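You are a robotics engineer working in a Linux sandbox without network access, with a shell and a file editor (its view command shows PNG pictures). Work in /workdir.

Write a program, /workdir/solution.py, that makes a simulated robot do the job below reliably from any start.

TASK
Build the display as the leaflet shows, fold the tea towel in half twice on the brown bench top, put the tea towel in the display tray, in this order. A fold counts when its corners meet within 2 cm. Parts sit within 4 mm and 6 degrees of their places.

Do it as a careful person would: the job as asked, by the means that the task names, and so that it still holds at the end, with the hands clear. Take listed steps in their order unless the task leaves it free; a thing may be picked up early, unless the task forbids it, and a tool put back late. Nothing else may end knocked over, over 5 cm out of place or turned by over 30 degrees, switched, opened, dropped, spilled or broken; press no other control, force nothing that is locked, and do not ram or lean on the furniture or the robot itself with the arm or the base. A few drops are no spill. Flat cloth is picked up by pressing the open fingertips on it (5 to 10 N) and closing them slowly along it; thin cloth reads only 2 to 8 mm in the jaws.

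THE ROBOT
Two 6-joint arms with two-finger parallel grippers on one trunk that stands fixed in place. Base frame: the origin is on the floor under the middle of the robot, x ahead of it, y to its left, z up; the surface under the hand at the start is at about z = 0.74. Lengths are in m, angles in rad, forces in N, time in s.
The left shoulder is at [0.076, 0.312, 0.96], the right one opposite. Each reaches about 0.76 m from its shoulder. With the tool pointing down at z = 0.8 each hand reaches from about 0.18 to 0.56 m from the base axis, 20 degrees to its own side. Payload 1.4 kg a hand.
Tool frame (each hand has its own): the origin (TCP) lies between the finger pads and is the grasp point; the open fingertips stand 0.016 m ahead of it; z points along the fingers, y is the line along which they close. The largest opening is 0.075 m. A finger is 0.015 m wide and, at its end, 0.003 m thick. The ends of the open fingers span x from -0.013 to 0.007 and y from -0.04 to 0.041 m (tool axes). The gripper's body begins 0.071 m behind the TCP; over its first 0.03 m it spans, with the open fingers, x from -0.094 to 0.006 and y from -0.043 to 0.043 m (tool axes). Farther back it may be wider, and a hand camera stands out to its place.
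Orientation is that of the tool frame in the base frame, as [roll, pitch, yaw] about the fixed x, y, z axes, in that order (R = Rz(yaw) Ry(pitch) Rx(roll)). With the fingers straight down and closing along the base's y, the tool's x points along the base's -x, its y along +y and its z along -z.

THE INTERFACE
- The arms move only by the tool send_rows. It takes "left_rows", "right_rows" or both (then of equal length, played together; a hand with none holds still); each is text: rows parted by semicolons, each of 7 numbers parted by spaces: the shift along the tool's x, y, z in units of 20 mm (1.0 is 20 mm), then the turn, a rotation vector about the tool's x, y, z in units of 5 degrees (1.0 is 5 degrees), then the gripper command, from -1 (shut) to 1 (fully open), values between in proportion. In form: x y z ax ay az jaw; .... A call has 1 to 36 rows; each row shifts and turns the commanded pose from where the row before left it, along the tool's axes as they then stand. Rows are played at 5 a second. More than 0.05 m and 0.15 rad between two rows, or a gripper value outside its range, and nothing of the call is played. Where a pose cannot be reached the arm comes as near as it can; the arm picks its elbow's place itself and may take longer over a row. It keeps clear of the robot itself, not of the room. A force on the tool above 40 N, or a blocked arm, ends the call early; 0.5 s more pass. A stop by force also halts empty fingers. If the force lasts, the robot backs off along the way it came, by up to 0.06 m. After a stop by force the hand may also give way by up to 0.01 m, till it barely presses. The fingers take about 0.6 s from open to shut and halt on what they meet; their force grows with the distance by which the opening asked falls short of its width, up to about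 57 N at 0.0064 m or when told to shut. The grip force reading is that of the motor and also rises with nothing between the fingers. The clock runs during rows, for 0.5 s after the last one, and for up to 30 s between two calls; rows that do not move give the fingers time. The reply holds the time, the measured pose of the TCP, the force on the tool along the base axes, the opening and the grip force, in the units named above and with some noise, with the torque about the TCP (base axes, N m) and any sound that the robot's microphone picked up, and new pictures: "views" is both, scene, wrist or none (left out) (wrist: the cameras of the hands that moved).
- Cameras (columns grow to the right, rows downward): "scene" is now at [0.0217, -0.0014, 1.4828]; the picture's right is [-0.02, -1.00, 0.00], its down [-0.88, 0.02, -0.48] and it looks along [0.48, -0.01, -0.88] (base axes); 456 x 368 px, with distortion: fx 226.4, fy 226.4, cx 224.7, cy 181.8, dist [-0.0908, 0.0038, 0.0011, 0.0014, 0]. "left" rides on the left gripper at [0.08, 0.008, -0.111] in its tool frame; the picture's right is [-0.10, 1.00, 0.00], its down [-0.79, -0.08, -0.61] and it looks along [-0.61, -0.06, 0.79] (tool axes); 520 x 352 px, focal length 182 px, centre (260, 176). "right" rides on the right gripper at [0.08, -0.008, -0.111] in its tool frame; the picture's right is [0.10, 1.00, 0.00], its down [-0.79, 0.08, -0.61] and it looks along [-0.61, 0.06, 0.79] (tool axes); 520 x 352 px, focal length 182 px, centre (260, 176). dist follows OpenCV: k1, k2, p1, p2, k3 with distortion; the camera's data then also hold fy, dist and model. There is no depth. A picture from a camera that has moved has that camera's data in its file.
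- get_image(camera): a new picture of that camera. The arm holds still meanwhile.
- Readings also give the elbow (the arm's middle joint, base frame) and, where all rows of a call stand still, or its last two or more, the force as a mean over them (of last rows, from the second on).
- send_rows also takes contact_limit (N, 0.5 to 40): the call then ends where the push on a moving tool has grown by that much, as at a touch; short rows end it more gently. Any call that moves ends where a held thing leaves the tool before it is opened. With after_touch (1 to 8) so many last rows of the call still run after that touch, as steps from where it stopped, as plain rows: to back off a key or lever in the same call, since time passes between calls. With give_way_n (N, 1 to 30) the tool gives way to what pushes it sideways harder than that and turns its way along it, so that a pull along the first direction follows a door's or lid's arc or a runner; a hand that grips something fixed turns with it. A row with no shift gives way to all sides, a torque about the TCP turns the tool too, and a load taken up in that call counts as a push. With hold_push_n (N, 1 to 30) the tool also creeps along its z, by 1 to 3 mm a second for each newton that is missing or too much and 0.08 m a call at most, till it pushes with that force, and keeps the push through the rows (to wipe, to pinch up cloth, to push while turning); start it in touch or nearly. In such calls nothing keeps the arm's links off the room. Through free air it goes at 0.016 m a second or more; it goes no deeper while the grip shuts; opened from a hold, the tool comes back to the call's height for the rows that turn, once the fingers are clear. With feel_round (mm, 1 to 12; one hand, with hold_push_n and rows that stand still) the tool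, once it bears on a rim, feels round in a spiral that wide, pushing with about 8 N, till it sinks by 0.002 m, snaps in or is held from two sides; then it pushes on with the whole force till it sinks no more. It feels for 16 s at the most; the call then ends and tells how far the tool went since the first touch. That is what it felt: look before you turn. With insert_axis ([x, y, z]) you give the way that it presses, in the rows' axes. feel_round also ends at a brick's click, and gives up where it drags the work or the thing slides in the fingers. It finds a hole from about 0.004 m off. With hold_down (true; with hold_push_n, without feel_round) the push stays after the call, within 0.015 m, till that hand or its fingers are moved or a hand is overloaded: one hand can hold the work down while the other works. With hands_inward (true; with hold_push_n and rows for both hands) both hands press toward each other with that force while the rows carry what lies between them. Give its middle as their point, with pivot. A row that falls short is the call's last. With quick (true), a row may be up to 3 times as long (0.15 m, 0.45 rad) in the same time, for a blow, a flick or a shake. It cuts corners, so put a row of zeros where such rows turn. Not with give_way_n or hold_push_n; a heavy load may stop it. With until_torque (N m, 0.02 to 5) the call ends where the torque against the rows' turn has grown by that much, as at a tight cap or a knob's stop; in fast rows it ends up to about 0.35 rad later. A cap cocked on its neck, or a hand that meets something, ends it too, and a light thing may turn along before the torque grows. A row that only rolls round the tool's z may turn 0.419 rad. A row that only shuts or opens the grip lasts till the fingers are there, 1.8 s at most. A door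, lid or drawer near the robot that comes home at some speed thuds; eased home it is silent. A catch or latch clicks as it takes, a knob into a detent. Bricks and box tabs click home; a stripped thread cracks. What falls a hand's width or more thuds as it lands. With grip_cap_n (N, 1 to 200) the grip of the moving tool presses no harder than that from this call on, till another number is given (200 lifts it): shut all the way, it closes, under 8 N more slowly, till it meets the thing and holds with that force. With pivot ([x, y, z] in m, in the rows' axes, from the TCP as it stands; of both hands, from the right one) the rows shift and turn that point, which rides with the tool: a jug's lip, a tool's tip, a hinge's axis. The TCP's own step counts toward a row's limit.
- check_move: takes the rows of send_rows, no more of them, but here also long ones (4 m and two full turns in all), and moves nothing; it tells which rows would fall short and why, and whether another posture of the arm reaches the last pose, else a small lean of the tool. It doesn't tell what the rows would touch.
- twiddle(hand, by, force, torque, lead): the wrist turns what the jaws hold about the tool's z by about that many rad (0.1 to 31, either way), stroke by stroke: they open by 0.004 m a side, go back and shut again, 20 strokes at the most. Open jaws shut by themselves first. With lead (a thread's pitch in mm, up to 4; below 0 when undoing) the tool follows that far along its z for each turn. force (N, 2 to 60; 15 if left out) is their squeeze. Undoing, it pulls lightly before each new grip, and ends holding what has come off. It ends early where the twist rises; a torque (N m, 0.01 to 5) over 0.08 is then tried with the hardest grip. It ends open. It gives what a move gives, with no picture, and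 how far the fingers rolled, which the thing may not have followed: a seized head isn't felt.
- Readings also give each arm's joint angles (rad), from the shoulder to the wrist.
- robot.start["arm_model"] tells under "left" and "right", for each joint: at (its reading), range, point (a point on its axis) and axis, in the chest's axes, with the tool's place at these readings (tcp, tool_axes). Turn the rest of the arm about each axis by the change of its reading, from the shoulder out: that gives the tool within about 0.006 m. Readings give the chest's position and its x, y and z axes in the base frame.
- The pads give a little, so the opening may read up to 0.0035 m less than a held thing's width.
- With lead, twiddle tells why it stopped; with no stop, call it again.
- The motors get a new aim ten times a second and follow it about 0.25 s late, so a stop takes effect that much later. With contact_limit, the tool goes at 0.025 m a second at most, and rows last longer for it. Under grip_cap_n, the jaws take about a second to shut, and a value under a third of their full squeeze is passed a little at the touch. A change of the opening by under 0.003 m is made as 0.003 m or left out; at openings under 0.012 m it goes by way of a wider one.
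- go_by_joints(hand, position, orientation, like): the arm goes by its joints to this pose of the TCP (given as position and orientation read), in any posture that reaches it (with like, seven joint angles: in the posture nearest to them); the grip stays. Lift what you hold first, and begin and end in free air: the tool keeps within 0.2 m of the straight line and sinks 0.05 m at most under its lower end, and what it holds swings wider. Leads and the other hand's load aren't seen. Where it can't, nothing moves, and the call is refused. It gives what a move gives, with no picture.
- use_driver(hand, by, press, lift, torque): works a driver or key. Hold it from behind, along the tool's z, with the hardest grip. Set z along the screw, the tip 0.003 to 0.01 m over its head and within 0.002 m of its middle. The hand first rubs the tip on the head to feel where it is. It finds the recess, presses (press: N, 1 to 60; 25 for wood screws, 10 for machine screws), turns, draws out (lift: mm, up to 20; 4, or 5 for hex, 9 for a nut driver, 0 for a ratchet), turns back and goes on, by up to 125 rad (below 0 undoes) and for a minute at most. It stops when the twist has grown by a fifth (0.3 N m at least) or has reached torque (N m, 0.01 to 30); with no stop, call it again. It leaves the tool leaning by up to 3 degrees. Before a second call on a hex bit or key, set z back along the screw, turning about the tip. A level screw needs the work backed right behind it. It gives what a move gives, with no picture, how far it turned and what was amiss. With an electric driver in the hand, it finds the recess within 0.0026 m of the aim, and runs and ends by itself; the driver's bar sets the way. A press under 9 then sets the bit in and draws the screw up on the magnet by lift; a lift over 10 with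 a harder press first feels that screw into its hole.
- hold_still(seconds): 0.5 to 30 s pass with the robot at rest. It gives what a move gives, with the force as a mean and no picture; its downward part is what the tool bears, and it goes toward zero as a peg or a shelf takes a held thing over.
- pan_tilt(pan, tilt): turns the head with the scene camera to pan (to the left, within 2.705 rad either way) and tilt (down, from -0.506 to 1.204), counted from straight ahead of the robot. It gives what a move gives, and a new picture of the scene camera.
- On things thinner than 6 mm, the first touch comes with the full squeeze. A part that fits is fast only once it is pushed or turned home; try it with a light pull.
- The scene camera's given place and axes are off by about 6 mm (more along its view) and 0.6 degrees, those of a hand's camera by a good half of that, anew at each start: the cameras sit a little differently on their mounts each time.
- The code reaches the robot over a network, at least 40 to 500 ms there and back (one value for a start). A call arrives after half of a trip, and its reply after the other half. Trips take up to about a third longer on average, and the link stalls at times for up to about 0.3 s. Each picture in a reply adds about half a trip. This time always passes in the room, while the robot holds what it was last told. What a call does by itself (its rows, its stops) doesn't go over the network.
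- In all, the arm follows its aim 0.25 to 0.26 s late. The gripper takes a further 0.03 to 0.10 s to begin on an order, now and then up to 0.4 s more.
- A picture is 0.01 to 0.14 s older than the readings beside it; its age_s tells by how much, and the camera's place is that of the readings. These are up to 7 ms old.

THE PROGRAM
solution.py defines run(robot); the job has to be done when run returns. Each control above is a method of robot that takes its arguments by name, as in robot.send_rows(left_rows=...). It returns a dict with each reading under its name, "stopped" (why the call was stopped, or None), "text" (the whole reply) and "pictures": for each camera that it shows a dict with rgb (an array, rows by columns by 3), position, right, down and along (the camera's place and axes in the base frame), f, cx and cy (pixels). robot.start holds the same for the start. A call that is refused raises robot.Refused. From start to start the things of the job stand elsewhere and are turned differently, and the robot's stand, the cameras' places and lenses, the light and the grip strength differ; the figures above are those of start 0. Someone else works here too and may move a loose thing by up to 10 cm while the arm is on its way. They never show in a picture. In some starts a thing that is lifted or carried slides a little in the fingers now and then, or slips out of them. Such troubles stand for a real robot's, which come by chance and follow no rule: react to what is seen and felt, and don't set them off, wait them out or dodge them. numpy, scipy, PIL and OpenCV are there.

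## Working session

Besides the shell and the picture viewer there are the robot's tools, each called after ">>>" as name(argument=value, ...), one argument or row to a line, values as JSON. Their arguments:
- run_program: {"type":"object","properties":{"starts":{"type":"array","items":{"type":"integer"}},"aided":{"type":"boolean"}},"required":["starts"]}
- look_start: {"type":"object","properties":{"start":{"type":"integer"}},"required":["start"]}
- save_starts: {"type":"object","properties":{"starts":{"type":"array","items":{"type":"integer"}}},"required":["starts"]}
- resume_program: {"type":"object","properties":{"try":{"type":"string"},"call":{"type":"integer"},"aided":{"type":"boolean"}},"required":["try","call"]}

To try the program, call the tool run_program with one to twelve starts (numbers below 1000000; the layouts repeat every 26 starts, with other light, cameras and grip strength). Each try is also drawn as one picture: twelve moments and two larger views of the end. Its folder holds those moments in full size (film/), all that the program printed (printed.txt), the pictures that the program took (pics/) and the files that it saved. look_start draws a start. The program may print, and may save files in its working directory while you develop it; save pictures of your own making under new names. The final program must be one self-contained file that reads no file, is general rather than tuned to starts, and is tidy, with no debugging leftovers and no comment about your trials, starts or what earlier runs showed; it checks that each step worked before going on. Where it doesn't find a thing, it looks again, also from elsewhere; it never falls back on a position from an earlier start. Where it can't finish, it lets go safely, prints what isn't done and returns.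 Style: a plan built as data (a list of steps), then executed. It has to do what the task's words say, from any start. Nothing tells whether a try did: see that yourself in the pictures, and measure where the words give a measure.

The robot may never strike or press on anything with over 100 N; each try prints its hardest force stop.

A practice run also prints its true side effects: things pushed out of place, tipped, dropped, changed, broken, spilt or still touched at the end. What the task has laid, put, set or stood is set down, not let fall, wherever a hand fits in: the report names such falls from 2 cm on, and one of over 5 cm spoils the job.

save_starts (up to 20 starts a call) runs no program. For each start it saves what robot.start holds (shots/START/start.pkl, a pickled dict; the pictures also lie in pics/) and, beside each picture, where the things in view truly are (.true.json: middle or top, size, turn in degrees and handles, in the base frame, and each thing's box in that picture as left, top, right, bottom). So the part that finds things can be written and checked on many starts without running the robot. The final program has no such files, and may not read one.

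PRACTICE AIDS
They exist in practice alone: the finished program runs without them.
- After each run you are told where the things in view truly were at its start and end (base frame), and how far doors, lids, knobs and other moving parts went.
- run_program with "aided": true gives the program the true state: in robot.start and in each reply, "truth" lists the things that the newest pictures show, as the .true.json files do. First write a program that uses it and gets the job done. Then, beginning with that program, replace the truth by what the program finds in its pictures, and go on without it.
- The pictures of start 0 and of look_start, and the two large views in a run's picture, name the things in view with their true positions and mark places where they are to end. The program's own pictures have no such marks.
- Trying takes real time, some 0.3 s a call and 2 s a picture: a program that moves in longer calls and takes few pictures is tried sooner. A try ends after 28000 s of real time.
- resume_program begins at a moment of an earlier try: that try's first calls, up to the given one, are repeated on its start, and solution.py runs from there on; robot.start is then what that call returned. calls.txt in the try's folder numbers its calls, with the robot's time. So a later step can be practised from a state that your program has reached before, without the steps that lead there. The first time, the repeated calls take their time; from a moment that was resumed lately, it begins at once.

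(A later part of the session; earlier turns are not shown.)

```bash
cd /workdir && cat src/i_world.py src/j_moves.py
```

```text
STANDING = spread(np.array([12, 12, 0.3]), np.array([0.05, 0.05, 6]))
UNEVEN = spread(np.array([2, 2, 1]), np.array([1.5, 1.5, 3]))
SEATED = spread(np.array([0.5, 0.4, 0.4]), np.array([1.2, 1.2, 1.2]))
JAW_SHADE = slabs((-0.06, 0.005, -0.02, 0.02, -0.06), (-0.06, 0.005, -0.02, 0.02, 0.016))
FINGERTIP = np.array([0.0047, 0.002, 0.0164])
FACING = np.array([[1.0, 0, 0], [0, 1, 0], [-1, 0, 0], [0, -1, 0]])


class Thing(Frame):
    """A rigid thing in the room."""

    def __init__(self, belief, name, shape):
        super().__init__(belief, None, pose(), STANDING)
        self.name, self.shape, self.known, self.play = name, shape, False, STANDING

    def put(self, parent, T, doubt, play):
        """Believes the thing to be at T, fixed to a parent; `play` is how far it may come to shift there."""
        self.reset(parent, T, doubt)
        self.known, self.play = True, play

    @property
    def solids(self):
        return placed(self.shape.solids, self.T) if self.known else []

    @property
    def middle(self):
        return apply(self.T, self.shape.middle)


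def doubt_about(point, R, doubt, T):
    """A doubt given about a point along the axes R, in the axes of a thing at T."""
    A = np.linalg.solve(twist_map(T), twist_map(pose(point, R)))
    return A @ doubt @ A.T


def on_bench(T, rest=pose()):
    """The pose near T at which a thing lies flat on the bench, in one of its ways to rest."""
    flat = pose(UP * BENCH_Z, rz(heading_of(T[:3, :3] @ rest[0, :3]))) @ rest
    return shifted(flat, (T - flat)[:3, 3] * (1, 1, 0))


class Sighting:
    """Points of a frame and the pixels at which they were seen."""

    def __init__(self, points, uv):
        self.points, self.uv = np.repeat(points, 2, 0), np.repeat(uv, 2, 0)
        self.normals, self.weights = np.tile(np.eye(2), (len(uv), 1)), np.full(2 * len(uv), 1 / 0.4 ** 2)


class Outline:
    """The towel as it lies: a rectangle on the bench, and the points at which its sides were last seen."""

    def __init__(self, T, size):
        self.T, self.size, self.seen = T, np.array(size, float), []

    @property
    def middle(self):
        return self.T[:3, 3]

    @property
    def corners(self):
        return apply(self.T, lattice((-0.5, 0.5), (-0.5, 0.5), (0, 0), (2, 2, 1)) * np.r_[self.size, 0])

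    def fit(self, seen):
        """Moves the sides onto points that were seen on them; a side without any follows the opposite one."""
        side = np.concatenate([np.full(len(points), k) for k, points in enumerate(seen)])
        P, n = apply(inv(self.T), np.vstack(seen)), FACING[side]
        A, b = np.c_[np.eye(4)[side], np.cross(P, n)[:, 2]], (P * n).sum(1) - np.tile(self.size / 2, 2)[side]
        habit = np.array([[1, 0, 1, 0, 0], [0, 1, 0, 1, 0]])
        prior, weights = habit.T @ habit * 0.3 + np.eye(5) * 1e-4, np.ones(len(b))
        for width in (0.01, 0.005, 0.003, 0.003):
            d = np.linalg.solve(A.T @ (A * weights[:, None]) + prior, A.T @ (b * weights))
            weights = 1 / (1 + ((A @ d - b) / width) ** 2)
        self.T = self.T @ pose(R=rz(-d[4])) @ pose([*(d[:2] - d[2:4]) / 2, 0])
        self.size, self.seen = self.size + d[:2] + d[2:4], seen


class World:
    """What is known of the robot and the things around it, and how pictures add to that."""

    def __init__(self, robot):
        self.belief = Belief()
        self.rig = Rig(robot, self.belief)
        self.arm = self.rig.arm
        self.neck = Frame(self.belief, None, stated_pose(robot.start["pictures"]["scene"]), spread(0.5, 0.05))
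        self.head = Frame(self.belief, self.neck, pose(), spread(np.array([6, 6, 10]), 0.6))
        self.things = [Thing(self.belief, name, shape) for name, shape in (
            ("leaflet", LEAFLET), ("tray", TRAY), ("post block", BLOCK), ("sign", SIGN), ("label", LABEL),
            ("hoop", HOOP), ("first post", POST), ("second post", POST))]
        self.leaflet, self.tray, self.block, self.sign, self.label, self.hoop, *self.posts = self.things
        self.towel, self.front, self.rail_votes = None, None, 0.0

    def picture(self, camera):
        picture = self.rig.robot.get_image(camera=camera)["pictures"][camera]
        return View(picture, self.head if camera == "scene" else self.arm[camera].camera)

    def turn_head(self, pan, tilt):
        picture = self.rig.take(self.rig.robot.pan_tilt(pan=pan, tilt=tilt))["pictures"]["scene"]
        self.neck.local = stated_pose(picture)
        return View(picture, self.head)

    def screens(self, view, thing=None):
        """Everything that can hide a thing in this view."""
        out = [(s, T, 0.001) for other in self.things if other is not thing for s, T in other.solids]
        out += [(s, T, 0.004) for s, T in BEAM[:1]]
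        for arm in self.arm.values():
            if view.camera is arm.camera:
                out += [(s, T, 0.002) for s, T in fingers(arm.tool, arm.width) + placed(PALM, arm.tool)]
                if thing and thing.shape is POST and thing.parent is arm.hand:
                    out.append((JAW_SHADE, arm.tool, 0.0))
            else:
                out += [(s, T, 0.004) for s, T in arm.solids(arm.q, arm.width)]
        return out

    def sight_fingertips(self, side):
        """Calibrates where the hand's camera sits from its open fingertips before a light wall."""
        arm, view = self.arm[side], self.picture(side)
        tips = np.array([FINGERTIP * (1, s, 1) + (0, s * arm.width / 2, 0) for s in (-1, 1)])
        grey, found = view.rgb.mean(2), []
        offsets = np.stack(np.meshgrid(*[np.arange(-14, 14, 0.25)] * 2), -1)
        for tip in tips:
            guess, back = view.project(apply(arm.tool, [tip, tip - (0.01, 0, 0.02)]))
            patch = sample(grey, guess + offsets)
            labels, _ = ndimage.label(patch < (np.percentile(patch, 3) + np.percentile(patch, 70)) / 2)
            finger = offsets[labels == 1 + np.bincount(labels.ravel(), minlength=2)[1:].argmax()]
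            if not len(finger):
                return False
            reach = finger @ unit(guess - back)
            found.append(guess + finger[reach > reach.max() - 0.6].mean(0))
        return self.belief.fuse(view, arm.hand, Sighting(tips, np.array(found)), 20)

    def see(self, view, thing):
        """Refines the pose of a thing near where it is believed. Returns whether it was recognised, None if hidden."""
        shape, screens = thing.shape, self.screens(view, thing)
        shown, whole = (len(in_sight(view, shape, thing.T, some)[0]) for some in (screens, []))
        if not thing.known or shown < max(15, 0.3 * whole):
            return None
        if shape is HOOP and abs(unit(thing.middle - view.T[:3, 3]) @ thing.T[:3, 1]) < 0.3:
            return None
        doubt = self.belief.between(thing, view.camera) + spread(0.7, 0.4)
        match = max((Match(view, shape, anneal(view, shape, thing.T, 2 * doubt, screens, stages), doubt, screens)
                     for stages in (FINE, COARSE)), key=lambda match: match.merit)
        if match.quality < 0.75:
            wide = doubt + thing.play
            moved = Match(view, shape, anneal(view, shape, thing.T, wide, screens), wide, screens)
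            if moved.good and moved.merit > match.merit + 0.18:
                self.belief.forget(thing, thing.play, 1.0)
                match = moved
        if match.good and not self.belief.fuse(view, thing, match, 35):
            self.belief.forget(thing, thing.play, 1.0)
            return self.belief.fuse(view, thing, match, 70)
        return match.good if match.count >= 15 else None

    def orient_tray(self, view):
        """Counts what a picture tells about which end of the tray has the rail, and turns the belief if need be."""
        tray, screens = self.tray, self.screens(view, self.tray)
        for sign, T in ((1, tray.T), (-1, tray.T @ pose(R=rz(np.pi)))):
            holes, rail = (apply(T, [(x, RAIL_Y, RAIL_Z) for x in xs]) for xs in ((-HOLE_X, -0.02, 0.02, HOLE_X), (-0.09, 0.09)))
            uv = view.project(np.r_[holes, rail])
            if view.shows(uv).all() and not hidden(view.T[:3, 3], holes, screens).any():
                light = sample(view.tones(), uv)[:, 2]
                self.rail_votes += sign * (light[4:].mean() - light[:4].mean() - 0.2)
        if self.rail_votes < 0:
            tray.put(None, tray.T @ pose(R=rz(np.pi)), STANDING, STANDING)
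            self.rail_votes *= -1
            self.see(view, tray)

    def seeds(self, view, thing, rest, near, radius):
        """Spots on the bench where the picture has the colour of a thing that rests this way."""
        shape, cell = thing.shape, 0.005
        z = BENCH_Z + apply(rest, shape.middle)[2]
        xs, ys = np.arange(0.12, 0.95, cell), np.arange(-0.85, 0.85, cell)
        P = np.stack(np.meshgrid(xs, ys, [z], indexing="ij"), -1).reshape(-1, 3)
        uv = view.project(P)
        tint, blue = (sample(view.tint(colour), uv) * view.shows(uv) for colour in (shape.colour, "blue"))
        size = 0.15 * np.ptp(shape.corners, axis=0).max() / cell
        blobs = (ndimage.gaussian_filter((tint - blue).reshape(len(xs), -1), size)
                 - 1.8 * ndimage.gaussian_filter(tint.reshape(len(xs), -1), 4 * size))
        peaks = ((blobs == ndimage.maximum_filter(blobs, 7)) & (blobs > 0.02)).ravel()
        peaks = np.nonzero(peaks & (np.linalg.norm(P[:, :2] - near[:2], axis=1) < radius))[0]
        peaks = peaks[~hidden(view.T[:3, 3], P[peaks], self.screens(view, thing))]
        return P[peaks[np.argsort(-blobs.ravel()[peaks])[:10]]]

    def find(self, view, thing, near, radius, any_way=False, seeds=None):
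        """Searches a part of the bench for a thing. Returns whether it was found."""
        shape, screens, guesses = thing.shape, self.screens(view, thing), []
        size = np.ptp(shape.corners, axis=0).max()
        shifts = lattice((-0.12 * size, 0.12 * size), (-0.12 * size, 0.12 * size), (0, 0), (7, 7, 1))
        for rest in shape.rests if any_way else shape.rests[:1]:
            for seed in self.seeds(view, thing, rest, near, radius) if seeds is None else seeds:
                tries = []
                for yaw in np.radians(np.arange(0, 360, 12)):
                    T = pose(R=rz(yaw)) @ rest
                    T = shifted(T, seed - apply(T, shape.middle))
                    scores = rate(view, shape, T, np.c_[shifts @ T[:3, :3], 0 * shifts], screens, 2.0)
                    tries.append((scores.max(), shifted(T, shifts[scores.argmax()]), rest))
                guesses += sorted(tries, key=lambda guess: -guess[0])[:3]
        best, others = None, [s for other in self.things if other is not thing and not other.parent for s in other.solids]
        for _, T, rest in sorted(guesses, key=lambda guess: -guess[0])[:6]:
            play = doubt_about(apply(T, shape.middle), np.eye(3), STANDING + any_way * UNEVEN, T)
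            doubt = play + doubt_about(apply(T, shape.middle), np.eye(3), spread(np.array([30 * size] * 2 + [2]), 0.6), T)
            T = anneal(view, shape, T, doubt, screens)
            for start in (T, T @ pose(R=rz(np.pi))) if shape is TRAY else (T,):
                match = Match(view, shape, start, doubt, screens)
                if match.good and match.score > 0.8 and (best is None or match.score > best[0].score) and (
                        any_way or clearance(placed(shape.solids, match.T), others) > -0.004):
                    best = match, on_bench(match.T, rest), play
        if best is None:
            return False
        thing.put(None, best[1], best[2], best[2])
        self.belief.fuse(view, thing, best[0])
        return True

    def cloth_map(self, view, cell):
        """The bench from above: places, how blue each one is, and whether the picture shows it."""
        xs, ys = np.arange(0.1, 0.9, cell), np.arange(-0.8, 0.7, cell)
        P = np.stack(np.meshgrid(xs, ys, [BENCH_Z + 0.002], indexing="ij"), -1)[:, :, 0]
        uv = view.project(P)
        shown = view.shows(uv)
        shown[shown] = ~hidden(view.T[:3, 3], P[shown], self.screens(view))
        return P, uv, shown

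    def find_towel(self, view):
        """Finds the towel's rough outline as the largest patch with its blue in it."""
        P, uv, shown = self.cloth_map(view, 0.004)
        blue = (sample(view.tint("blue"), uv) > 0.6) & shown
        pale = ndimage.binary_opening((sample(view.tones(), uv)[..., 0] > 0.33) & shown)
        labels, count = ndimage.label(pale & ndimage.binary_dilation(blue, iterations=4))
        votes = np.bincount(labels[blue], minlength=count + 2)[1:]
        if votes.max() < 300:
            return False
        middle, size, turn = cv2.minAreaRect(P[labels == 1 + votes.argmax()][:, :2].astype(np.float32))
        quarters = round(turn / 90)
        self.towel = Outline(pose([*middle, BENCH_Z], rz(np.radians(turn - 90 * quarters))), size[::1 - 2 * (quarters % 2)])
        self.trace_towel(view)
        self.front = self.front or self.towel.corners[:, 0].min() - 0.025
        return True

    def trace_towel(self, view, reach=0.03):
        """Refines the towel's outline from its edges in a picture. Returns how many points were seen on each side."""
        towel, steps, seen = self.towel, np.arange(-reach, reach, 0.001), []
        screens, half = self.screens(view), np.r_[towel.size / 2, 0]
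        for out, along in zip(FACING, np.roll(FACING, 1, 0)):
            places = np.arange(0.01 - abs(half @ along), abs(half @ along) - 0.005, 0.006)
            P = apply(towel.T, out * (half + steps[:, None]) + along * places[:, None, None] + UP * 0.002)
            uv = view.project(P)
            shown = view.shows(uv)
            shown[shown] = ~hidden(view.T[:3, 3], P[shown], screens)
            cloth = np.clip((sample(view.tones(), uv)[..., 0] - 0.3) / 0.15, -1, 1) * shown
            ends = np.clip(np.cumsum(cloth, 1).argmax(1), 8, len(steps) - 10)
            seen.append(np.array([(line[k] + line[k + 1]) / 2 for line, tone, k in zip(P, cloth, ends)
                                  if tone[k - 8:k].mean() > 0.6 and tone[k + 2:k + 9].mean() < -0.6]).reshape(-1, 3))
        counts = np.array([len(points) for points in seen])
        if counts.sum() > 10:
            towel.fit(seen)
        return counts


OTHER = {"left": "right", "right": "left"}
SIGHT = np.array([-np.sin(0.26), 0, np.cos(0.26)])
EYE = np.array([0.08, 0, -0.111])


def viewpoint(target, distance, heading, tilt, aside=0.0):
    """The tool pose at which the hand's camera sees a target just past the fingers, or to one side of them."""
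    R = tool_axes(heading, tilt)
    return pose(target - R @ SIGHT * distance, rz(aside) @ R) @ pose(-EYE)


def drawn_back(T, distance):
    return T @ pose([0, 0, -distance])


def grow_trees(start, goal, passable):
    """Joint angles that lead from start to goal, found by growing a tree from each end; or None."""
    rng, trees = np.random.default_rng(0), [[[start]], [[goal]]]
    low = np.maximum(np.minimum(start, goal) - 0.8, Q_LOW + (0.05, 0.05, 0.45, 0.05, 0.05, 0.05))
    high = np.minimum(np.maximum(start, goal) + 0.8, Q_HIGH - 0.05)

    def nearest(tree, q):
        return min(tree, key=lambda branch: np.linalg.norm((branch[-1] - q) * (3, 3, 2, 1, 1, 0.7)))

    for k in range(500):
        aim = rng.uniform(low, high)
        branch = nearest(trees[k % 2], aim)
        q = branch[-1] + (aim - branch[-1]) * rng.uniform(0.05, 0.5)
        if passable(branch[-1], q):
            trees[k % 2].append(branch + [q])
            other = nearest(trees[1 - k % 2], q)
            if passable(q, other[-1]):
                way, stops = (branch + [q] + other[::-1])[::1 - 2 * (k % 2)], [start]
                while len(way) > 1:
                    way = way[next((j for j in range(len(way) - 1, 1, -1) if passable(way[0], way[j])), 1):]
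                    stops.append(way[0])
                return stops
    return None


class Mover:
    """Moves the arms through the room without touching what is known to be there."""

    def __init__(self, world):
        self.world, self.rig, self.arm = world, world.rig, world.arm
        self.care = 1.0

    def held(self, side):
        return [thing for thing in self.world.things if thing.parent is self.arm[side].hand]

    def obstacles(self, side, ignore=(), other_arm=True):
        other, held = self.arm[OTHER[side]], self.held(side)
        things = [s for thing in self.world.things if thing not in ignore and thing not in held for s in thing.solids]
        return things + BENCH + BEAM + (other.solids(other.q, other.width) if other_arm else [])

    def room(self, side, q, obstacles, width=None, enough=0.03, load=True):
        """The least distance of the arm, and what it holds, from the obstacles at these joint angles."""
        arm = self.arm[side]
        solids = arm.solids(q, arm.width if width is None else width)
        held = [s for thing in self.held(side) if load for s in placed(thing.shape.solids, arm.tool_at(q) @ thing.local)]
        return min(clearance(solids[:-1] + held, obstacles, enough), clearance(solids[:-3] + held, solids[-1:], enough))

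    def fits(self, side, T, obstacles, margin, ease=0.1, **options):
        """Whether a pose keeps its margins to obstacles and limits; both shrink with `care` when a plan is hard to find."""
        arm, margin = self.arm[side], max(margin * self.care, 0.0005)
        return arm.ease(T) > ease * self.care and self.room(side, arm.solve(T), obstacles, enough=margin, **options) >= margin

    def within_reach(self, side, T):
        """The pose, drawn in toward the shoulder as far as needed."""
        inward = unit((arm_base(side) - T[:3, 3]) * (1, 1, 0))
        for _ in range(20):
            if self.arm[side].ease(T) > 0.1:
                break
            T = shifted(T, inward * 0.015)
        return T

    def route(self, side, T):
        """A clear way to a pose, as joint angles, or None."""
        arm, obstacles = self.arm[side], self.obstacles(side)
        ends, poses = [arm.q, arm.need(T)], [arm.tool, T]
        rooms = [self.room(side, q, obstacles) for q in ends]

        def steps(a, b):
            count = 1 + int(max(gap(arm.tool_at(a), arm.tool_at(b))[0] / 0.025, np.abs(b - a).max() / 0.1))
            return list(np.linspace(a, b, count + 1)[1:])

        def clear(q):
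            away = [np.dot(gap(arm.tool_at(q), P), (1, 0.05)) for P in poses]
            need = min(margin, *(room - 0.003 + 12 * margin * d for room, d in zip(rooms, away)))
            return self.room(side, q, obstacles, enough=max(need, 0.001)) >= need

        def passable(a, b):
            path = steps(a, b)
            return all(clear(q) for q in path[3::4] + path[1::4] + path[::2])

        for margin in (0.025, 0.012):
            stops = None
            for lifts in ((), (0.04, 0.04), (0.1, 0.03), (0.03, 0.1), (0.1, 0.1), (0.17, 0.17)):
                detour = [self.within_reach(side, shifted(P, UP * lift)) for P, lift in zip(poses, lifts)]
                if all(arm.ease(P) > 0.02 for P in detour):
                    way = [ends[0], *map(arm.solve, detour), ends[1]]
                    if all(map(passable, way, way[1:])):
                        stops = way
                        break
            stops = stops or grow_trees(*ends, passable)
            if stops:
                return [q for a, b in zip(stops, stops[1:]) for q in steps(a, b)]
        return None

    def go(self, side, T):
        """Goes to a pose through free air."""
        if not self.arm[side].aim_known:
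            self.rig.resync(side)
        path = self.route(side, T)
        if path is None:
            raise Trouble(f"no clear way for the {side} arm")
        before = path[-2] if len(path) > 1 else self.arm[side].q
        path[-1:] = [before + (path[-1] - before) * share for share in (0.6, 0.9, 1.0)]
        if not self.rig.track({side: path}):
            raise Trouble(f"the {side} arm was stopped: {self.rig.stopped}")

    def park(self, side):
        """Takes a hand out to its own side, clear of the head's view."""
        self.go(side, pose([0.36, -0.56 * SIDE[side], 1.1], tool_axes(-0.35 * SIDE[side], 1.3)))

    def make_way(self, side, place):
        """Parks a hand that is near a place where the other one is to work."""
        if np.linalg.norm((self.arm[side].tool[:3, 3] - place)[:2]) < 0.35:
            self.park(side)

    def viewpoints(self, side, target, wishes, more_obstacles=()):
        """Clear poses near the wished (distance, heading from the shoulder's, tilt) that look at a target."""
        outward, obstacles = heading_of(target - arm_base(side)), self.obstacles(side) + list(more_obstacles)
        for distance, heading, tilt in wishes:
            for more in (0, 0.04, 0.08, 0.14):
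                T = self.within_reach(side, viewpoint(target, distance + more, outward + heading, tilt + more))
                if self.fits(side, T, obstacles, 0.03):
                    yield T
                    break
```

```bash
cd /workdir && cat src/k_survey.py src/l_grasps.py src/m_hands.py
```

```text
CALIBRATION_VIEWS = [(0.3, 0, 0.6), (0.27, 0.9, 0.35), (0.27, 0, -0.15), (0.27, -0.9, 0.35), (0.24, 0, 0.2)]
BLOCK_PLACES = (0.05, -0.06, -0.015)


class Surveyor(Mover):
    """Looks for things and keeps track of them."""

    def look(self, camera, things):
        """Takes a picture and returns those of the things that it confirms."""
        view = self.world.picture(camera)
        return [thing for thing in things if self.world.see(view, thing)]

    def calibrate_cameras(self):
        self.rig.set_jaws({side: OPENING for side in SIDE})
        for side in SIDE:
            self.park(side)
            for turn in (0.3, -0.6, 0.9, None):
                if self.world.sight_fingertips(side):
                    break
                if turn is None:
                    raise Trouble(f"the {side} fingertips cannot be made out")
                self.go(side, self.arm[side].tool @ pose(R=rx(turn * 0.5) @ ry(0.1)))

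    def fill_block(self, view):
        """Tells the block's ends apart by the hoop, and puts the hoop and the posts in their holes."""
        world, block = self.world, self.world.block
        scores = [rate(view, HOOP, block.T @ pose([s * BLOCK_PLACES[0], 0, 0.004]), np.zeros((1, 6)), [], 1.2)[0]
                  for s in (1, -1)]
        if scores[1] > scores[0]:
            block.reset(None, block.T @ pose(R=rz(np.pi)), STANDING)
        for thing, x in zip([world.hoop, *world.posts], BLOCK_PLACES):
            thing.put(block, block.T @ pose([x, 0, 0.004]), SEATED, SEATED)

    def find_missing(self, view):
        world = self.world
        if world.towel is None and not world.find_towel(view):
            return
        middle = world.towel.middle
        if not world.leaflet.known:
            behind = lattice((0.28, 0.46), (-0.08, 0.08), (0.133, 0.133), (3, 3, 1)) + middle
            world.find(view, world.leaflet, middle, 1.0, seeds=behind)
        for thing in (world.tray, world.block, world.sign, world.label):
            if not thing.known and world.find(view, thing, middle, 0.72) and thing is world.block:
                self.fill_block(view)
        if world.tray.known:
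            world.orient_tray(view)

    def missing(self):
        return [thing.name for thing in self.world.things[1:] if not thing.known] + ["towel"] * (self.world.towel is None)

    def survey(self):
        """Finds everything with the head, or else with the hands' cameras."""
        world = self.world
        for pan in (0.0, 0.3, -0.3):
            self.find_missing(world.turn_head(pan, 1.1))
            if not self.missing():
                break
        if pan:
            world.turn_head(0.0, 1.1)
        for side in SIDE:
            for y in (0.45, 0.25) if self.missing() else ():
                for T in self.viewpoints(side, np.array([0.45, -SIDE[side] * y, BENCH_Z]), [(0.42, 0, 0.3)]):
                    self.go(side, T)
                    self.find_missing(world.picture(side))
        if self.missing():
            raise Trouble("not found: " + ", ".join(self.missing()))

    def calibrate_arm(self, side):
        """Looks at the things on one side from several postures, which shows the joints' offsets."""
        world = self.world
        things = [world.tray] if side == "right" else [world.block, world.sign, world.label, world.hoop, *world.posts]
        target = np.mean([thing.middle for thing in things[:4]], 0)
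        good = 0
        for T in self.viewpoints(side, target, CALIBRATION_VIEWS):
            self.go(side, T)
            view = world.picture(side)
            seen = [thing for thing in things if world.see(view, thing)]
            good += bool(seen)
            if world.tray in seen:
                world.orient_tray(view)
        if good < 2:
            raise Trouble(f"the {side} camera recognises too little")

    def confirm(self, camera, thing):
        """Makes sure in a new picture that a thing is where it is believed, or finds it close by."""
        world, view = self.world, self.world.picture(camera)
        hosts = [thing]
        while isinstance(hosts[0].parent, Thing):
            hosts.insert(0, hosts[0].parent)
        seen = [world.see(view, host) for host in hosts]
        if seen[0] is False and hosts[0].parent is None and not seen[-1]:
            before = hosts[0].T
            if world.find(view, hosts[0], hosts[0].middle, 0.16):
                if hosts[0] is not world.tray and hosts[0].T[:3, 0] @ before[:3, 0] < 0:
                    hosts[0].put(None, hosts[0].T @ pose(R=rz(np.pi)), STANDING, STANDING)
                seen = [world.see(view, host) for host in hosts]
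        if seen[-1] is False:
            raise Trouble(f"the {thing.name} is not where it was")

    def locate(self, thing):
        """Makes sure with the head's camera, or else with a hand's, where a thing is."""
        try:
            self.confirm("scene", thing)
        except Trouble:
            side = "left" if thing.middle[1] > -0.1 else "right"
            self.make_way(OTHER[side], thing.middle)
            for T in islice(self.viewpoints(side, thing.middle, CALIBRATION_VIEWS), 1):
                self.go(side, T)
            self.confirm(side, thing)


PAD = 0.011
X_AXIS, Y_AXIS = np.eye(3)[:2]


class Grasp:
    """A way to hold a shape: the tool's pose in the shape's frame, the width held, and how awkward it is."""

    def __init__(self, T, width, cost=0.0):
        self.T, self.width, self.cost = T, width, cost
        self.aim, self.opening = T, min(OPENING, width + 0.026)

    def askew(self, angle):
        """This grasp begun at an angle, for a thing that turns into it as the fingers shut."""
        grasp = Grasp(self.T, self.width, self.cost + 1.5 + abs(angle))
        grasp.aim, grasp.opening = pose(R=rz(angle)) @ self.T, 0.06
        return grasp


def fan(point, closing, approach, tilts, width, cost):
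    """Grasps with the pads at a point and the camera to either side, tilted (degrees) about the closing line."""
    out = []
    for y in (closing, -closing):
        for tilt in np.radians(tilts):
            z = rot(-y * tilt) @ approach
            T = pose(point - z * PAD, np.column_stack([np.cross(y, z), y, z]))
            out.append(Grasp(T, width, cost + 0.3 * (tilt - 0.05) ** 2))
    return out


def board_grasps(thickness, height, aside):
    """Across a board's faces from above, and across its height for when it lies flat."""
    out = [g for x in (0, -aside, aside)
           for g in fan((x, 0, height - 0.016), Y_AXIS, -UP, range(-45, 76, 15), thickness, 0.5 * bool(x))]
    return out + [g for x in (-aside, aside) for s in (-1, 1)
                  for g in fan((x, s * (thickness / 2 - 0.008), height / 2), UP, s * Y_AXIS, range(-30, 46, 15), height, 1.0)]


def all_grasps():
    label = board_grasps(0.012, 0.046, 0.022) + fan((0, 0, 0.03), X_AXIS, -UP, range(-30, 76, 15), 0.07, 2.0)
    post = [g for a in np.arange(12) * np.pi / 12 for z, tilts in ((0.097, (0, 30, 50, 70, 90, -90)), (0.06, (-55,)))
            for g in fan((0, 0, z), rz(a) @ X_AXIS, -UP, tilts, 2 * DOWEL, 0.0)]
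    hoop = fan((0, 0, 0.057), X_AXIS, -UP, range(-90, 91, 15), 0.062, 0.4)
    for a in np.radians(np.arange(-90, 91, 22.5)):
        hoop += fan(UP * 0.057 + ry(a) @ UP * 0.016, Y_AXIS, -ry(a) @ UP, (-20, 0, 20), 0.008, 0.15 * a * a)
    hoop += [g.askew(angle) for g in hoop if g.cost < 0.3 for angle in (-0.6, -0.35, 0.35, 0.6)]
    grasps = {LABEL: label, SIGN: board_grasps(0.02, 0.05, 0.035), POST: post, HOOP: hoop}
    return {shape: sorted((g for g in some if clearance(placed(PALM, g.T), placed(shape.solids, pose())) > 0.005),
                          key=lambda g: g.cost) for shape, some in grasps.items()}


GRASPS = all_grasps()
TRAY_GRASPS = [g for point, closing, width in
               [((x, y, 0.018), X_AXIS, 0.006) for x in (-0.1145, 0.1145) for y in (-0.08, 0, 0.07)]
               + [((x, -0.159, 0.018), Y_AXIS, 0.006) for x in (-0.05, 0.05)]
               for g in fan(point, closing, -UP, range(-30, 46, 15), width, 0.0)]


GRIPPED = spread(np.array([2.5, 0.4, 2.5]), np.array([1.2, 2.5, 1.2]))
SLIDING = spread(np.array([5, 0.4, 6]), np.array([2, 9, 2]))
LOOSE = 0.012


class Handler(Surveyor):
    """Picks things up, hands them over and sets them down."""

    def holder(self, thing):
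        return next((side for side in SIDE if thing in self.held(side)), None)

    def can_hold(self, side, thing, grasp, T, margin=0.007, leaving=False):
        """Whether a hand can come to a thing at T for this grasp, or else leave it there."""
        G, width = (grasp.T, min(OPENING, grasp.width + LOOSE)) if leaving else (grasp.aim, grasp.opening)
        poses = [drawn_back(T @ G, back) for back in (0, 0.04)]
        if min(self.arm[side].ease(P) for P in poses) < 0.1 * self.care:
            return False
        obstacles = self.obstacles(side, [thing], other_arm=False)
        return all(self.fits(side, P, obstacles, margin, width=width, load=False) for P in poses)

    def can_lift(self, side, T, height):
        return self.arm[side].ease(shifted(T, UP * height)) > 0.03

    def grip(self, side, thing, grasp):
        """Shuts the fingers on a thing, which from then on rides with the hand."""
        arm = self.arm[side]
        self.rig.set_jaws({side: 0.0}, rows=2 + int((grasp.opening - grasp.width) / 0.008))
        if not -0.005 < arm.width - grasp.width < 0.004:
            self.let_go(side, grasp.opening)
            raise Trouble(f"the {side} hand missed the {thing.name}")
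        G = grasp.T @ inv(thing.T @ grasp.aim) @ arm.tool
        R = G[:3, :3]
        axis = np.cross(R[:, 1], grasp.T[:3, 1])
        G = pose(G[:3, 3] - grasp.T[:3, 1] * ((G[:3, 3] - grasp.T[:3, 3]) @ grasp.T[:3, 1]), rot(axis) @ R)
        T, pads = arm.tool @ inv(G), apply(arm.tool, UP * PAD)
        thing.put(arm.hand, T, *(doubt_about(pads, arm.tool[:3, :3], doubt, T) for doubt in (GRIPPED, SLIDING)))
        arm.holding = arm.width

    def open_hand(self, side, opening=OPENING, rows=1):
        for _ in range(3):
            if abs(self.arm[side].width - opening) < 0.004 or self.rig.set_jaws({side: opening}, rows, 4 - rows // 2):
                return

    def let_go(self, side, opening, back=0.05):
        """Opens the fingers and draws the hand away from where it held."""
        arm = self.arm[side]
        self.open_hand(side, opening, 4)
        self.rig.move(side, drawn_back(arm.tool, back), 0.012, free=arm.aim_known)

    def come_to(self, side, thing, grasp):
        """Brings the open fingers round a thing, watching it on the way."""
        arm = self.arm[side]
        self.open_hand(side, grasp.opening)
        for _ in range(3):
            before = thing.T
            self.go(side, self.stand_off(side, before @ grasp.aim, 0.07))
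            self.confirm(side, thing)
            if gap(before, thing.T)[0] < 0.015:
                break
        if not self.fits(side, thing.T @ grasp.aim, self.obstacles(side, [thing], False), 0, 0, width=grasp.opening):
            raise Trouble(f"the {thing.name} is not to be had this way")
        self.rig.move(side, drawn_back(thing.T @ grasp.aim, 0.035), 0.012)
        self.confirm(side, thing)
        self.rig.settle({side: drawn_back(thing.T @ grasp.aim, 0.035)}, 0.0015 if grasp.opening < OPENING else 0.0007)
        self.rig.move(side, thing.T @ grasp.aim, 0.008)
        self.rig.settle({side: thing.T @ grasp.aim}, 0.0015, 2)

    def stand_off(self, side, T, farthest):
        """The pose drawn back along the fingers, as far as there is room."""
        obstacles = self.obstacles(side)
        poses = [drawn_back(T, back) for back in np.arange(farthest, 0.04, -0.01)]
        return next((P for P in poses if self.fits(side, P, obstacles, 0.006)), drawn_back(T, 0.04))

    def pick(self, side, thing, grasp):
        arm, height = self.arm[side], 0.04
        self.make_way(OTHER[side], thing.middle)
        self.come_to(side, thing, grasp)
        self.grip(side, thing, grasp)
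        self.rig.move(side, shifted(arm.tool, UP * height), 0.006)
        self.check_hold(side, thing)

    def check_hold(self, side, thing):
        """Makes sure that a thing is still in the fingers, and sees how it sits there."""
        if self.arm[side].width < self.arm[side].holding - 0.004:
            raise Trouble(f"the {thing.name} has left the fingers")
        self.look(side, [thing])

    def carry_to(self, side, thing, T):
        self.go(side, T @ inv(thing.local))
        self.check_hold(side, thing)

    def set_down(self, side, thing, T):
        arm = self.arm[side]
        self.make_way(OTHER[side], T[:3, 3])
        self.carry_to(side, thing, shifted(T, UP * 0.03))
        self.rig.move(side, shifted(T, UP * 0.008) @ inv(thing.local), 0.008)
        self.rig.settle({side: shifted(T, UP * 0.008) @ inv(thing.local)}, 0.0015, 2)
        self.rig.move(side, shifted(T, -UP * 0.006) @ inv(thing.local), 0.003, free=False)
        T, opening = shifted(T, (thing.T - T)[:3, 3] * (1, 1, 0)), min(OPENING, arm.width + 0.026)
        thing.put(None, T, *(doubt_about(T[:3, 3], np.eye(3), doubt, T) for doubt in (UNEVEN, STANDING + UNEVEN)))
        self.let_go(side, opening)
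        self.look(side, [thing])

    def hands_clear(self, given, taken, margin):
        """Whether the right hand can come to, and the left one leave, a thing that both hold in these ways."""
        stages = ((0, given.width, 0, taken.opening), (0, given.opening, 0, taken.width),
                  (0, given.width, 0.035, taken.opening), (0.035, given.opening, 0, taken.width))
        return all(clearance(hand_solids("left", drawn_back(given.T, a), wa),
                             hand_solids("right", drawn_back(taken.T, b), wb), margin) >= margin for a, wa, b, wb in stages)

    def meeting(self, thing, given, taken):
        """A pose in the air at which a thing can pass from the left hand to the right one, or None."""
        grasps, rated = {"left": given, "right": taken}, []
        for k, R in enumerate(Rotation.random(600, 0).as_matrix()):
            T = pose(np.array([0.34 + 0.04 * (k % 3), 0, 0.88 + 0.04 * (k % 2)]) - R @ thing.shape.middle, R)
            if all(self.arm[side].ease(T @ g.T) > 0.15 * self.care for side, g in grasps.items()):
                rated.append((sum(self.arm[side].comfort(T @ g.T) for side, g in grasps.items()) + 0.1 * R[2, 2], T))
        for _, T in sorted(rated, key=lambda entry: -entry[0])[:6]:
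            if all(self.can_hold(side, thing, g, T, 0.025) for side, g in grasps.items()):
                left, right = (self.arm[s].solids(self.arm[s].solve(T @ g.T), g.opening) for s, g in grasps.items())
                if min(clearance(left[-4:], right), clearance(left, right[-4:])) > 0.012 + 0.013 * self.care:
                    return T
        return None

    def hand_over(self, thing, taken, T):
        """Passes a thing from the left hand to the right one."""
        left = self.arm["left"]
        self.make_way("right", T[:3, 3])
        self.carry_to("left", thing, T)
        opening = min(OPENING, left.width + 0.026)
        self.come_to("right", thing, taken)
        self.grip("right", thing, taken)
        self.let_go("left", opening, 0.06)
        self.check_hold("right", thing)
```

```bash
cd /workdir && cat src/n_display.py
```

```text
LABEL_DEPTH, POST_DEPTH, SIGN_DEPTH, HOOP_DEPTH = 0.014, 0.022, 0.02, 0.018
WATCH_VIEWS = [(heading, tilt, aside) for heading in (-0.9, -0.6, -0.3, 0, 0.3, 0.6) for tilt in (1.1, 0.9, 0.7)
               for aside in (-0.5, 0, 0.5)]


# Ways into a tight socket. A part leans so that one corner dips in, slides to the socket's wall and is stood up
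# against that. Each way gives that corner and where it first touches (mm along and across), then its stages: the
# lean along and across and the twist (degrees), and the force along, across and up (N).
PEG_WAY = ((0, 6), (0, -4), [(0, 20, 0, 0, 3, -2), (0, 20, 0, 0, 2, -3), (0, 0, 0, 0, 1.2, -3.5)])
WAYS = {
    POST: PEG_WAY,
    HOOP: PEG_WAY,
    SIGN: ((0, 6), (0, 4), [(0, 20, 0, 0, -2.5, -2), (0, 20, 0, 1.5, -1.2, -2), (0, 20, 0, -1.5, -1.2, -2),
                            (0, 0, 0, 0, -1, -4)]),
    LABEL: ((35, 6), (-4, -4), [(7, 20, 3, 3, 2.5, -2), (7, 20, 3, 3, 0.6, -2), (0, 20, 3, 1.5, 0.3, -2.5),
                                (0, 20, 0, 0, 2, -2), (0, 0, 0, 0, 1.2, -4)]),
}


class Socket:
    """The place of a part: its pose on the thing that takes it, and how deep it goes in there."""

    def __init__(self, host, point, depth):
        self.host, self.local, self.depth = host, pose(np.array(point) - UP * depth), depth
        self.misses = 0

    @property
    def T(self):
        return self.host.T @ self.local


class Entry:
    """One way of a part into its socket: its turn there, and the directions along and across."""

    def __init__(self, socket, shape, turn, along, across):
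        self.socket, self.turn, self.axes = socket, pose(R=rz(turn)), np.array([along, across, UP])
        corner, start, stages = WAYS[shape]
        self.corner, self.start = np.array(corner) @ self.axes[:2] / 1000, np.array([*start, 0.0])
        self.leans, self.forces = np.hsplit(np.array(stages, float), 2)

    @property
    def seat(self):
        return self.socket.T @ self.turn

    def pose(self, lean, at):
        """The part's pose at this lean, with its corner so many mm from the socket's mouth."""
        place = self.corner + UP * self.socket.depth + at @ self.axes / 1000
        R = rot(np.cross(*self.axes[:2]) * np.radians(lean[2])) @ rot(np.cross(UP, np.radians(lean) @ self.axes))
        return self.socket.T @ pose(place, R) @ pose(-self.corner) @ self.turn

    def over(self, height):
        return self.pose(self.leans[0], self.start + UP * height)

    def holds(self, T):
        """Whether a part at T sits in the socket."""
        off = inv(self.seat) @ T
        return np.hypot(*off[:2, 3]) < 0.009 and off[2, 3] < 0.004 and off[2, 2] > np.cos(0.14)

    def reached(self, T):
        """Where the corner is, with the part at T."""
        place = apply(inv(self.socket.T) @ T @ inv(self.turn), self.corner)
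        return self.axes @ (place - self.corner - UP * self.socket.depth) * 1000


class Builder(Handler):
    """Moves the tray and fits the parts of the display."""

    def tray_path(self, goal):
        """Poses that slide the tray to a goal, swerving to the right round the towel."""
        tray, towel = self.world.tray, self.world.towel.corners
        start = on_bench(tray.T)
        poses = line(start, goal, 0.012, 0.06)
        edge = towel[:, 1].min() - 0.02
        over = np.array([max(0, apply(T, TRAY.corners)[:, 1].max() - edge) for T in poses])
        first = shifted(start, -Y_AXIS * over[0])
        return line(start, first, 0.012) + [shifted(T, -Y_AXIS * d) for T, d in zip(poses, over)]

    def move_tray(self, goal):
        tray, arm = self.world.tray, self.arm["right"]
        for _ in range(4):
            self.locate(tray)
            distance, angle = gap(tray.T, goal)
            if distance < 0.02 and angle < 0.1:
                return
            path = self.tray_path(goal)
            for count in (len(path), len(path) * 2 // 3, len(path) // 3):
                poses = [tray.T] + path[:count][::-3]
                rated = [(min(min(arm.ease(T @ g.T) for T in poses), 0.3) - 0.3 * g.cost, g) for g in TRAY_GRASPS]
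                grasp = next((g for ease, g in sorted(rated, key=lambda entry: -entry[0])
                              if ease > 0.03 and self.can_hold("right", tray, g, tray.T, 0.008)), None)
                if grasp:
                    self.drag_tray(grasp, goal, count / len(path))
                    break
        raise Trouble("the tray does not get to its place")

    def drag_tray(self, grasp, goal, share):
        tray, arm = self.world.tray, self.arm["right"]
        self.come_to("right", tray, grasp)
        self.rig.set_jaws({"right": 0.0}, rows=5)
        path, G = self.tray_path(goal), inv(on_bench(tray.T)) @ arm.tool
        if arm.width > 0.002:
            self.rig.follow({"right": [T @ G for T in path[:round(len(path) * share)]]}, free=False)
            tray.put(None, on_bench(arm.tool @ inv(G)), STANDING, STANDING)
        self.let_go("right", grasp.opening, 0.07)
        self.look("right", [tray])

    def building_place(self):
        towel = self.world.towel.corners
        return pose([max(0.36, towel[:, 0].min() + 0.09), towel[:, 1].min() - 0.06 - RAIL_Y, BENCH_Z])

    def entries(self, part, grasp, socket):
        """The entries by which the right hand can bring a part into its socket with this grasp, the best first."""
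        arm, count = self.arm["right"], 24 if part.shape is POST else 2
        obstacles = self.obstacles("right", [part], other_arm=False)

        def awkward(turn):
            T = socket.T @ pose(R=rz(turn)) @ grasp.T
            return -arm.comfort(T) - 0.25 * T[1, 2]

        for turn in sorted(np.arange(count) * 2 * np.pi / count, key=awkward)[:8]:
            if not self.can_hold("right", part, grasp, socket.T @ pose(R=rz(turn)), 0.003, True):
                continue
            if part.shape in (POST, HOOP):
                closing = unit(rz(turn) @ grasp.T[:3, 1] * (1, 1, 0))
                ways = [(np.cross(closing, UP), s * closing) for s in (1, -1)]
            else:
                ways = [(a * X_AXIS, b * Y_AXIS) for a in (1, -1) for b in (1, -1)]
            entries = [Entry(socket, part.shape, turn, *axes) for axes in ways]
            for entry in sorted(entries, key=lambda e: (e.over(0) @ grasp.T)[2, 2] - arm.comfort(e.over(0) @ grasp.T)):
                tools = [entry.pose(lean, -UP * 5) @ grasp.T for lean in np.unique(entry.leans, axis=0)]
                if self.can_lift("right", entry.over(0) @ grasp.T, 0.025) and all(
                        self.fits("right", T, obstacles, 0.004, width=grasp.width, load=False) for T in tools):
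                    yield entry

    def holds(self, part, T):
        """The ways in which a part can be picked up from T."""
        sides = [side for side, s in SIDE.items() if s * T[1, 3] < 0.16 or self.care < 0.3]
        holds = [(side, g) for side in sides for g in GRASPS[part.shape]
                 if self.can_lift(side, T @ g.aim, 0.035) and self.can_hold(side, part, g, T)]
        return sorted(holds, key=lambda hold: hold[1].cost - 2 * min(0.25, self.arm[hold[0]].ease(T @ hold[1].aim)))

    def relay_places(self, part, rest):
        """Free poses between the arms at which a part can be set down and taken up again."""
        near = self.world.towel.corners[:, 0].min() + 0.02 + 0.3 * np.ptp(part.shape.corners, axis=0).max()
        others = [s for thing in self.world.things if thing is not part for s in thing.solids]
        for yaw in np.radians([0, 180, 25, -25, 155, 205, 55, -55, 125, 235, 90, 270]):
            for dx, y in ((0, 0), (0, 0.07), (0, -0.07), (0.06, 0)):
                T = pose([max(0.33, near) + dx, y, BENCH_Z + 0.001], rz(yaw)) @ rest
                if clearance(placed(part.shape.solids, T), others) >= 0.03:
                    yield T

    def way_on(self, part, holds, socket):
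        """The best of these holds for getting a part to its socket, and the move that follows it; or None."""
        fitting = cache(lambda grasp: any(self.entries(part, grasp, socket)))
        for side, grasp in holds:
            if side == "right" and (grasp.cost < 0.3 or part.shape in (POST, HOOP)) and fitting(grasp):
                return side, grasp, (self.insert, part, socket)
        if part.shape in (LABEL, SIGN):
            finals = [g for g in GRASPS[part.shape] if g.cost < 0.3 and fitting(g)]
            places = [T for T in self.relay_places(part, pose()) if any(self.can_hold("right", part, g, T) for g in finals)]
            for side, grasp in holds:
                for T in places:
                    if self.can_hold(side, part, grasp, T, leaving=True) and self.can_lift(side, T @ grasp.T, 0.04):
                        return side, grasp, (self.set_down, side, part, T)
        pairs = [(grasp, final) for side, grasp in holds if side == "left" for final in GRASPS[part.shape]
                 if final.cost < 1.3 and np.linalg.norm((grasp.T - final.T) @ (0, 0, PAD, 1)) > 0.012]
        for margin in (0.015, 0.007):
            for grasp, final in sorted(pairs, key=lambda pair: pair[0].cost + pair[1].cost):
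                if fitting(final) and self.hands_clear(grasp, final, margin * max(self.care, 0.4)):
                    T = self.meeting(part, grasp, final)
                    if T is not None:
                        return "left", grasp, (self.hand_over, part, final, T)
        return None

    def fit(self, part, socket):
        """Brings a part from wherever it is into its socket."""
        for _ in range(14):
            side = self.holder(part)
            if not side:
                self.locate(part)
                if part.parent is socket.host:
                    return
            for self.care in (1.0, 0.5, 0.15):
                holds = [(side, Grasp(inv(part.local), self.arm[side].width))] if side else self.holds(part, part.T)
                way = self.way_on(part, holds, socket)
                if way:
                    break
            else:
                raise Trouble(f"no way to get the {part.name} to its place")
            if side:
                way[2][0](*way[2][1:])
            else:
                self.pick(way[0], part, way[1])
        raise Trouble(f"the {part.name} does not get to its place")

    def watch_poses(self, part, entry):
        """Two poses from which the left camera sees a part over its socket from different sides, the better one last."""
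        left, right = self.arm["left"], self.arm["right"]
        tool, mouth = entry.seat @ inv(part.local), entry.seat[:3, 3] + UP * entry.socket.depth
        busy = [s for P in (shifted(tool, UP * 0.03), tool, drawn_back(tool, 0.04))
                for s in right.solids(right.need(P), right.width + LOOSE)]
        fixed = right.solids(right.q, right.width) + [s for thing in self.world.things if thing is not part for s in thing.solids]
        edges = apply(part.T, part.shape.edges[:, :3])
        marks, rated = edges[edges[:, 2] < part.middle[2]], []
        obstacles, outward = self.obstacles("left") + busy, heading_of(mouth - arm_base("left"))
        for heading, tilt, aside in WATCH_VIEWS:
            poses = (viewpoint(mouth, distance, outward + heading, tilt, aside) for distance in np.arange(0.19, 0.44, 0.04))
            P = next((P for P in poses if self.fits("left", P, obstacles, 0.03)), None)
            if P is None:
                continue
            eye = (P @ left.camera.local)[:3, 3]
            screens = [(s, Q, 0.002) for s, Q in fixed + fingers(P, OPENING)]
            sight = unit(mouth - eye)
            rated.append((0.3 * abs(sight @ right.tool[:3, 1]) + 0.8 * min(-sight[2], 0.45) - 0.1 * abs(aside)
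                          - hidden(eye, marks, screens).mean() - 2 * np.linalg.norm(eye - mouth), sight, P))
        if not rated:
            raise Trouble(f"the left camera gets no view of the {part.name}'s place")
        best = max(rated, key=lambda view: view[0])
        other = max(rated, key=lambda view: view[0] + np.linalg.norm(np.cross(view[1], best[1])))
        return [other[2], best[2]][other is best:]

    def insert(self, part, socket):
        arm, world = self.arm["right"], self.world
        entries = list(islice(self.entries(part, Grasp(inv(part.local), arm.width), socket), 1 + socket.misses % 4))
        entry = entries[socket.misses % 4 % len(entries)]
        display = [thing for thing in world.things if world.tray in (thing, thing.parent)]
        self.make_way("left", socket.T[:3, 3])
        self.open_hand("left")
        self.carry_to("right", part, entry.over(15))
        self.look("right", display)
        for P in self.watch_poses(part, entry):
            self.go("left", P)
            self.look("left", display + [part])
        self.look("right", display + [part])
        home = self.slide_in(part, entry)
        if home:
            world.tray.local = shifted(world.tray.T, (part.T - entry.seat)[:3, 3] * (0.7, 0.7, 0))
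            self.rig.move("right", arm.tool, free=False)
        world.belief.forget(world.tray, STANDING / 3, 1.0)
        world.belief.forget(part, part.play / 3, 1.0)
        if not (home and part in self.look_twice(display + [part]) and entry.holds(part.T)):
            socket.misses += 1
            self.rig.move("right", shifted(arm.tool, UP * (0.015 - entry.reached(part.T)[2] / 1000)), 0.003, free=False)
            return
        if part.shape is HOOP:
            self.rig.move("right", pose(part.T[:3, 3], entry.seat[:3, :3]) @ inv(part.local), turn=0.02, free=False)
        part.put(socket.host, entry.seat, SEATED, SEATED)
        self.let_go("right", arm.width + LOOSE)
        if part not in self.look_twice(display + [part]):
            raise Trouble(f"the {part.name} has not stayed in its place")

    def look_twice(self, things):
        return self.look("right", things) + self.look("left", things)

    def press(self, part, entry, stops):
        """Moves the part through leans, places of its corner and forces there. Returns where the corner gets to."""
        arm, path = self.arm["right"], []
        for lean, at, force in stops:
            T = entry.pose(lean, at)
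            corner = apply(T @ inv(entry.turn), entry.corner)
            path.append(arm.pressing(T @ inv(part.local), corner, entry.socket.T[:3, :3] @ (force @ entry.axes)))
        self.rig.track({"right": path}, free=False)
        return entry.reached(part.T)

    def slide_in(self, part, entry):
        """Feels a part into its socket. Returns whether the hand has gone all the way."""
        lean, force, depth = entry.leans[0], -1.5 * UP, entry.socket.depth * 1000
        kept = np.array([part.shape is LABEL, 1, 1])
        self.rig.move("right", entry.over(6) @ inv(part.local), 0.005)
        self.rig.settle({"right": entry.over(6) @ inv(part.local)}, 0.0015, 2)
        at = self.press(part, entry, [(lean, entry.start + UP * z, force * (z < 0)) for z in (3, 0, -1)])
        for next_lean, next_force in zip(entry.leans, entry.forces):
            count = 3 + int(np.abs(next_lean - lean).max() / 2.5)
            at = self.press(part, entry, [(lean + (next_lean - lean) * k / count, at * kept,
                                           force + (next_force - force) * min(1, k / 3)) for k in range(1, count + 1)])
            lean, force = next_lean, next_force
        for _ in range(4):
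            if at[2] < 1 - depth or np.hypot(*at[:2]) > 12:
                break
            before, at = at, self.press(part, entry, [(lean, at * kept - UP * z, -4 * UP) for z in (1, 2, 3)])
            if at[2] > before[2] - 1.5:
                break
        return at[2] < 4 - depth
```

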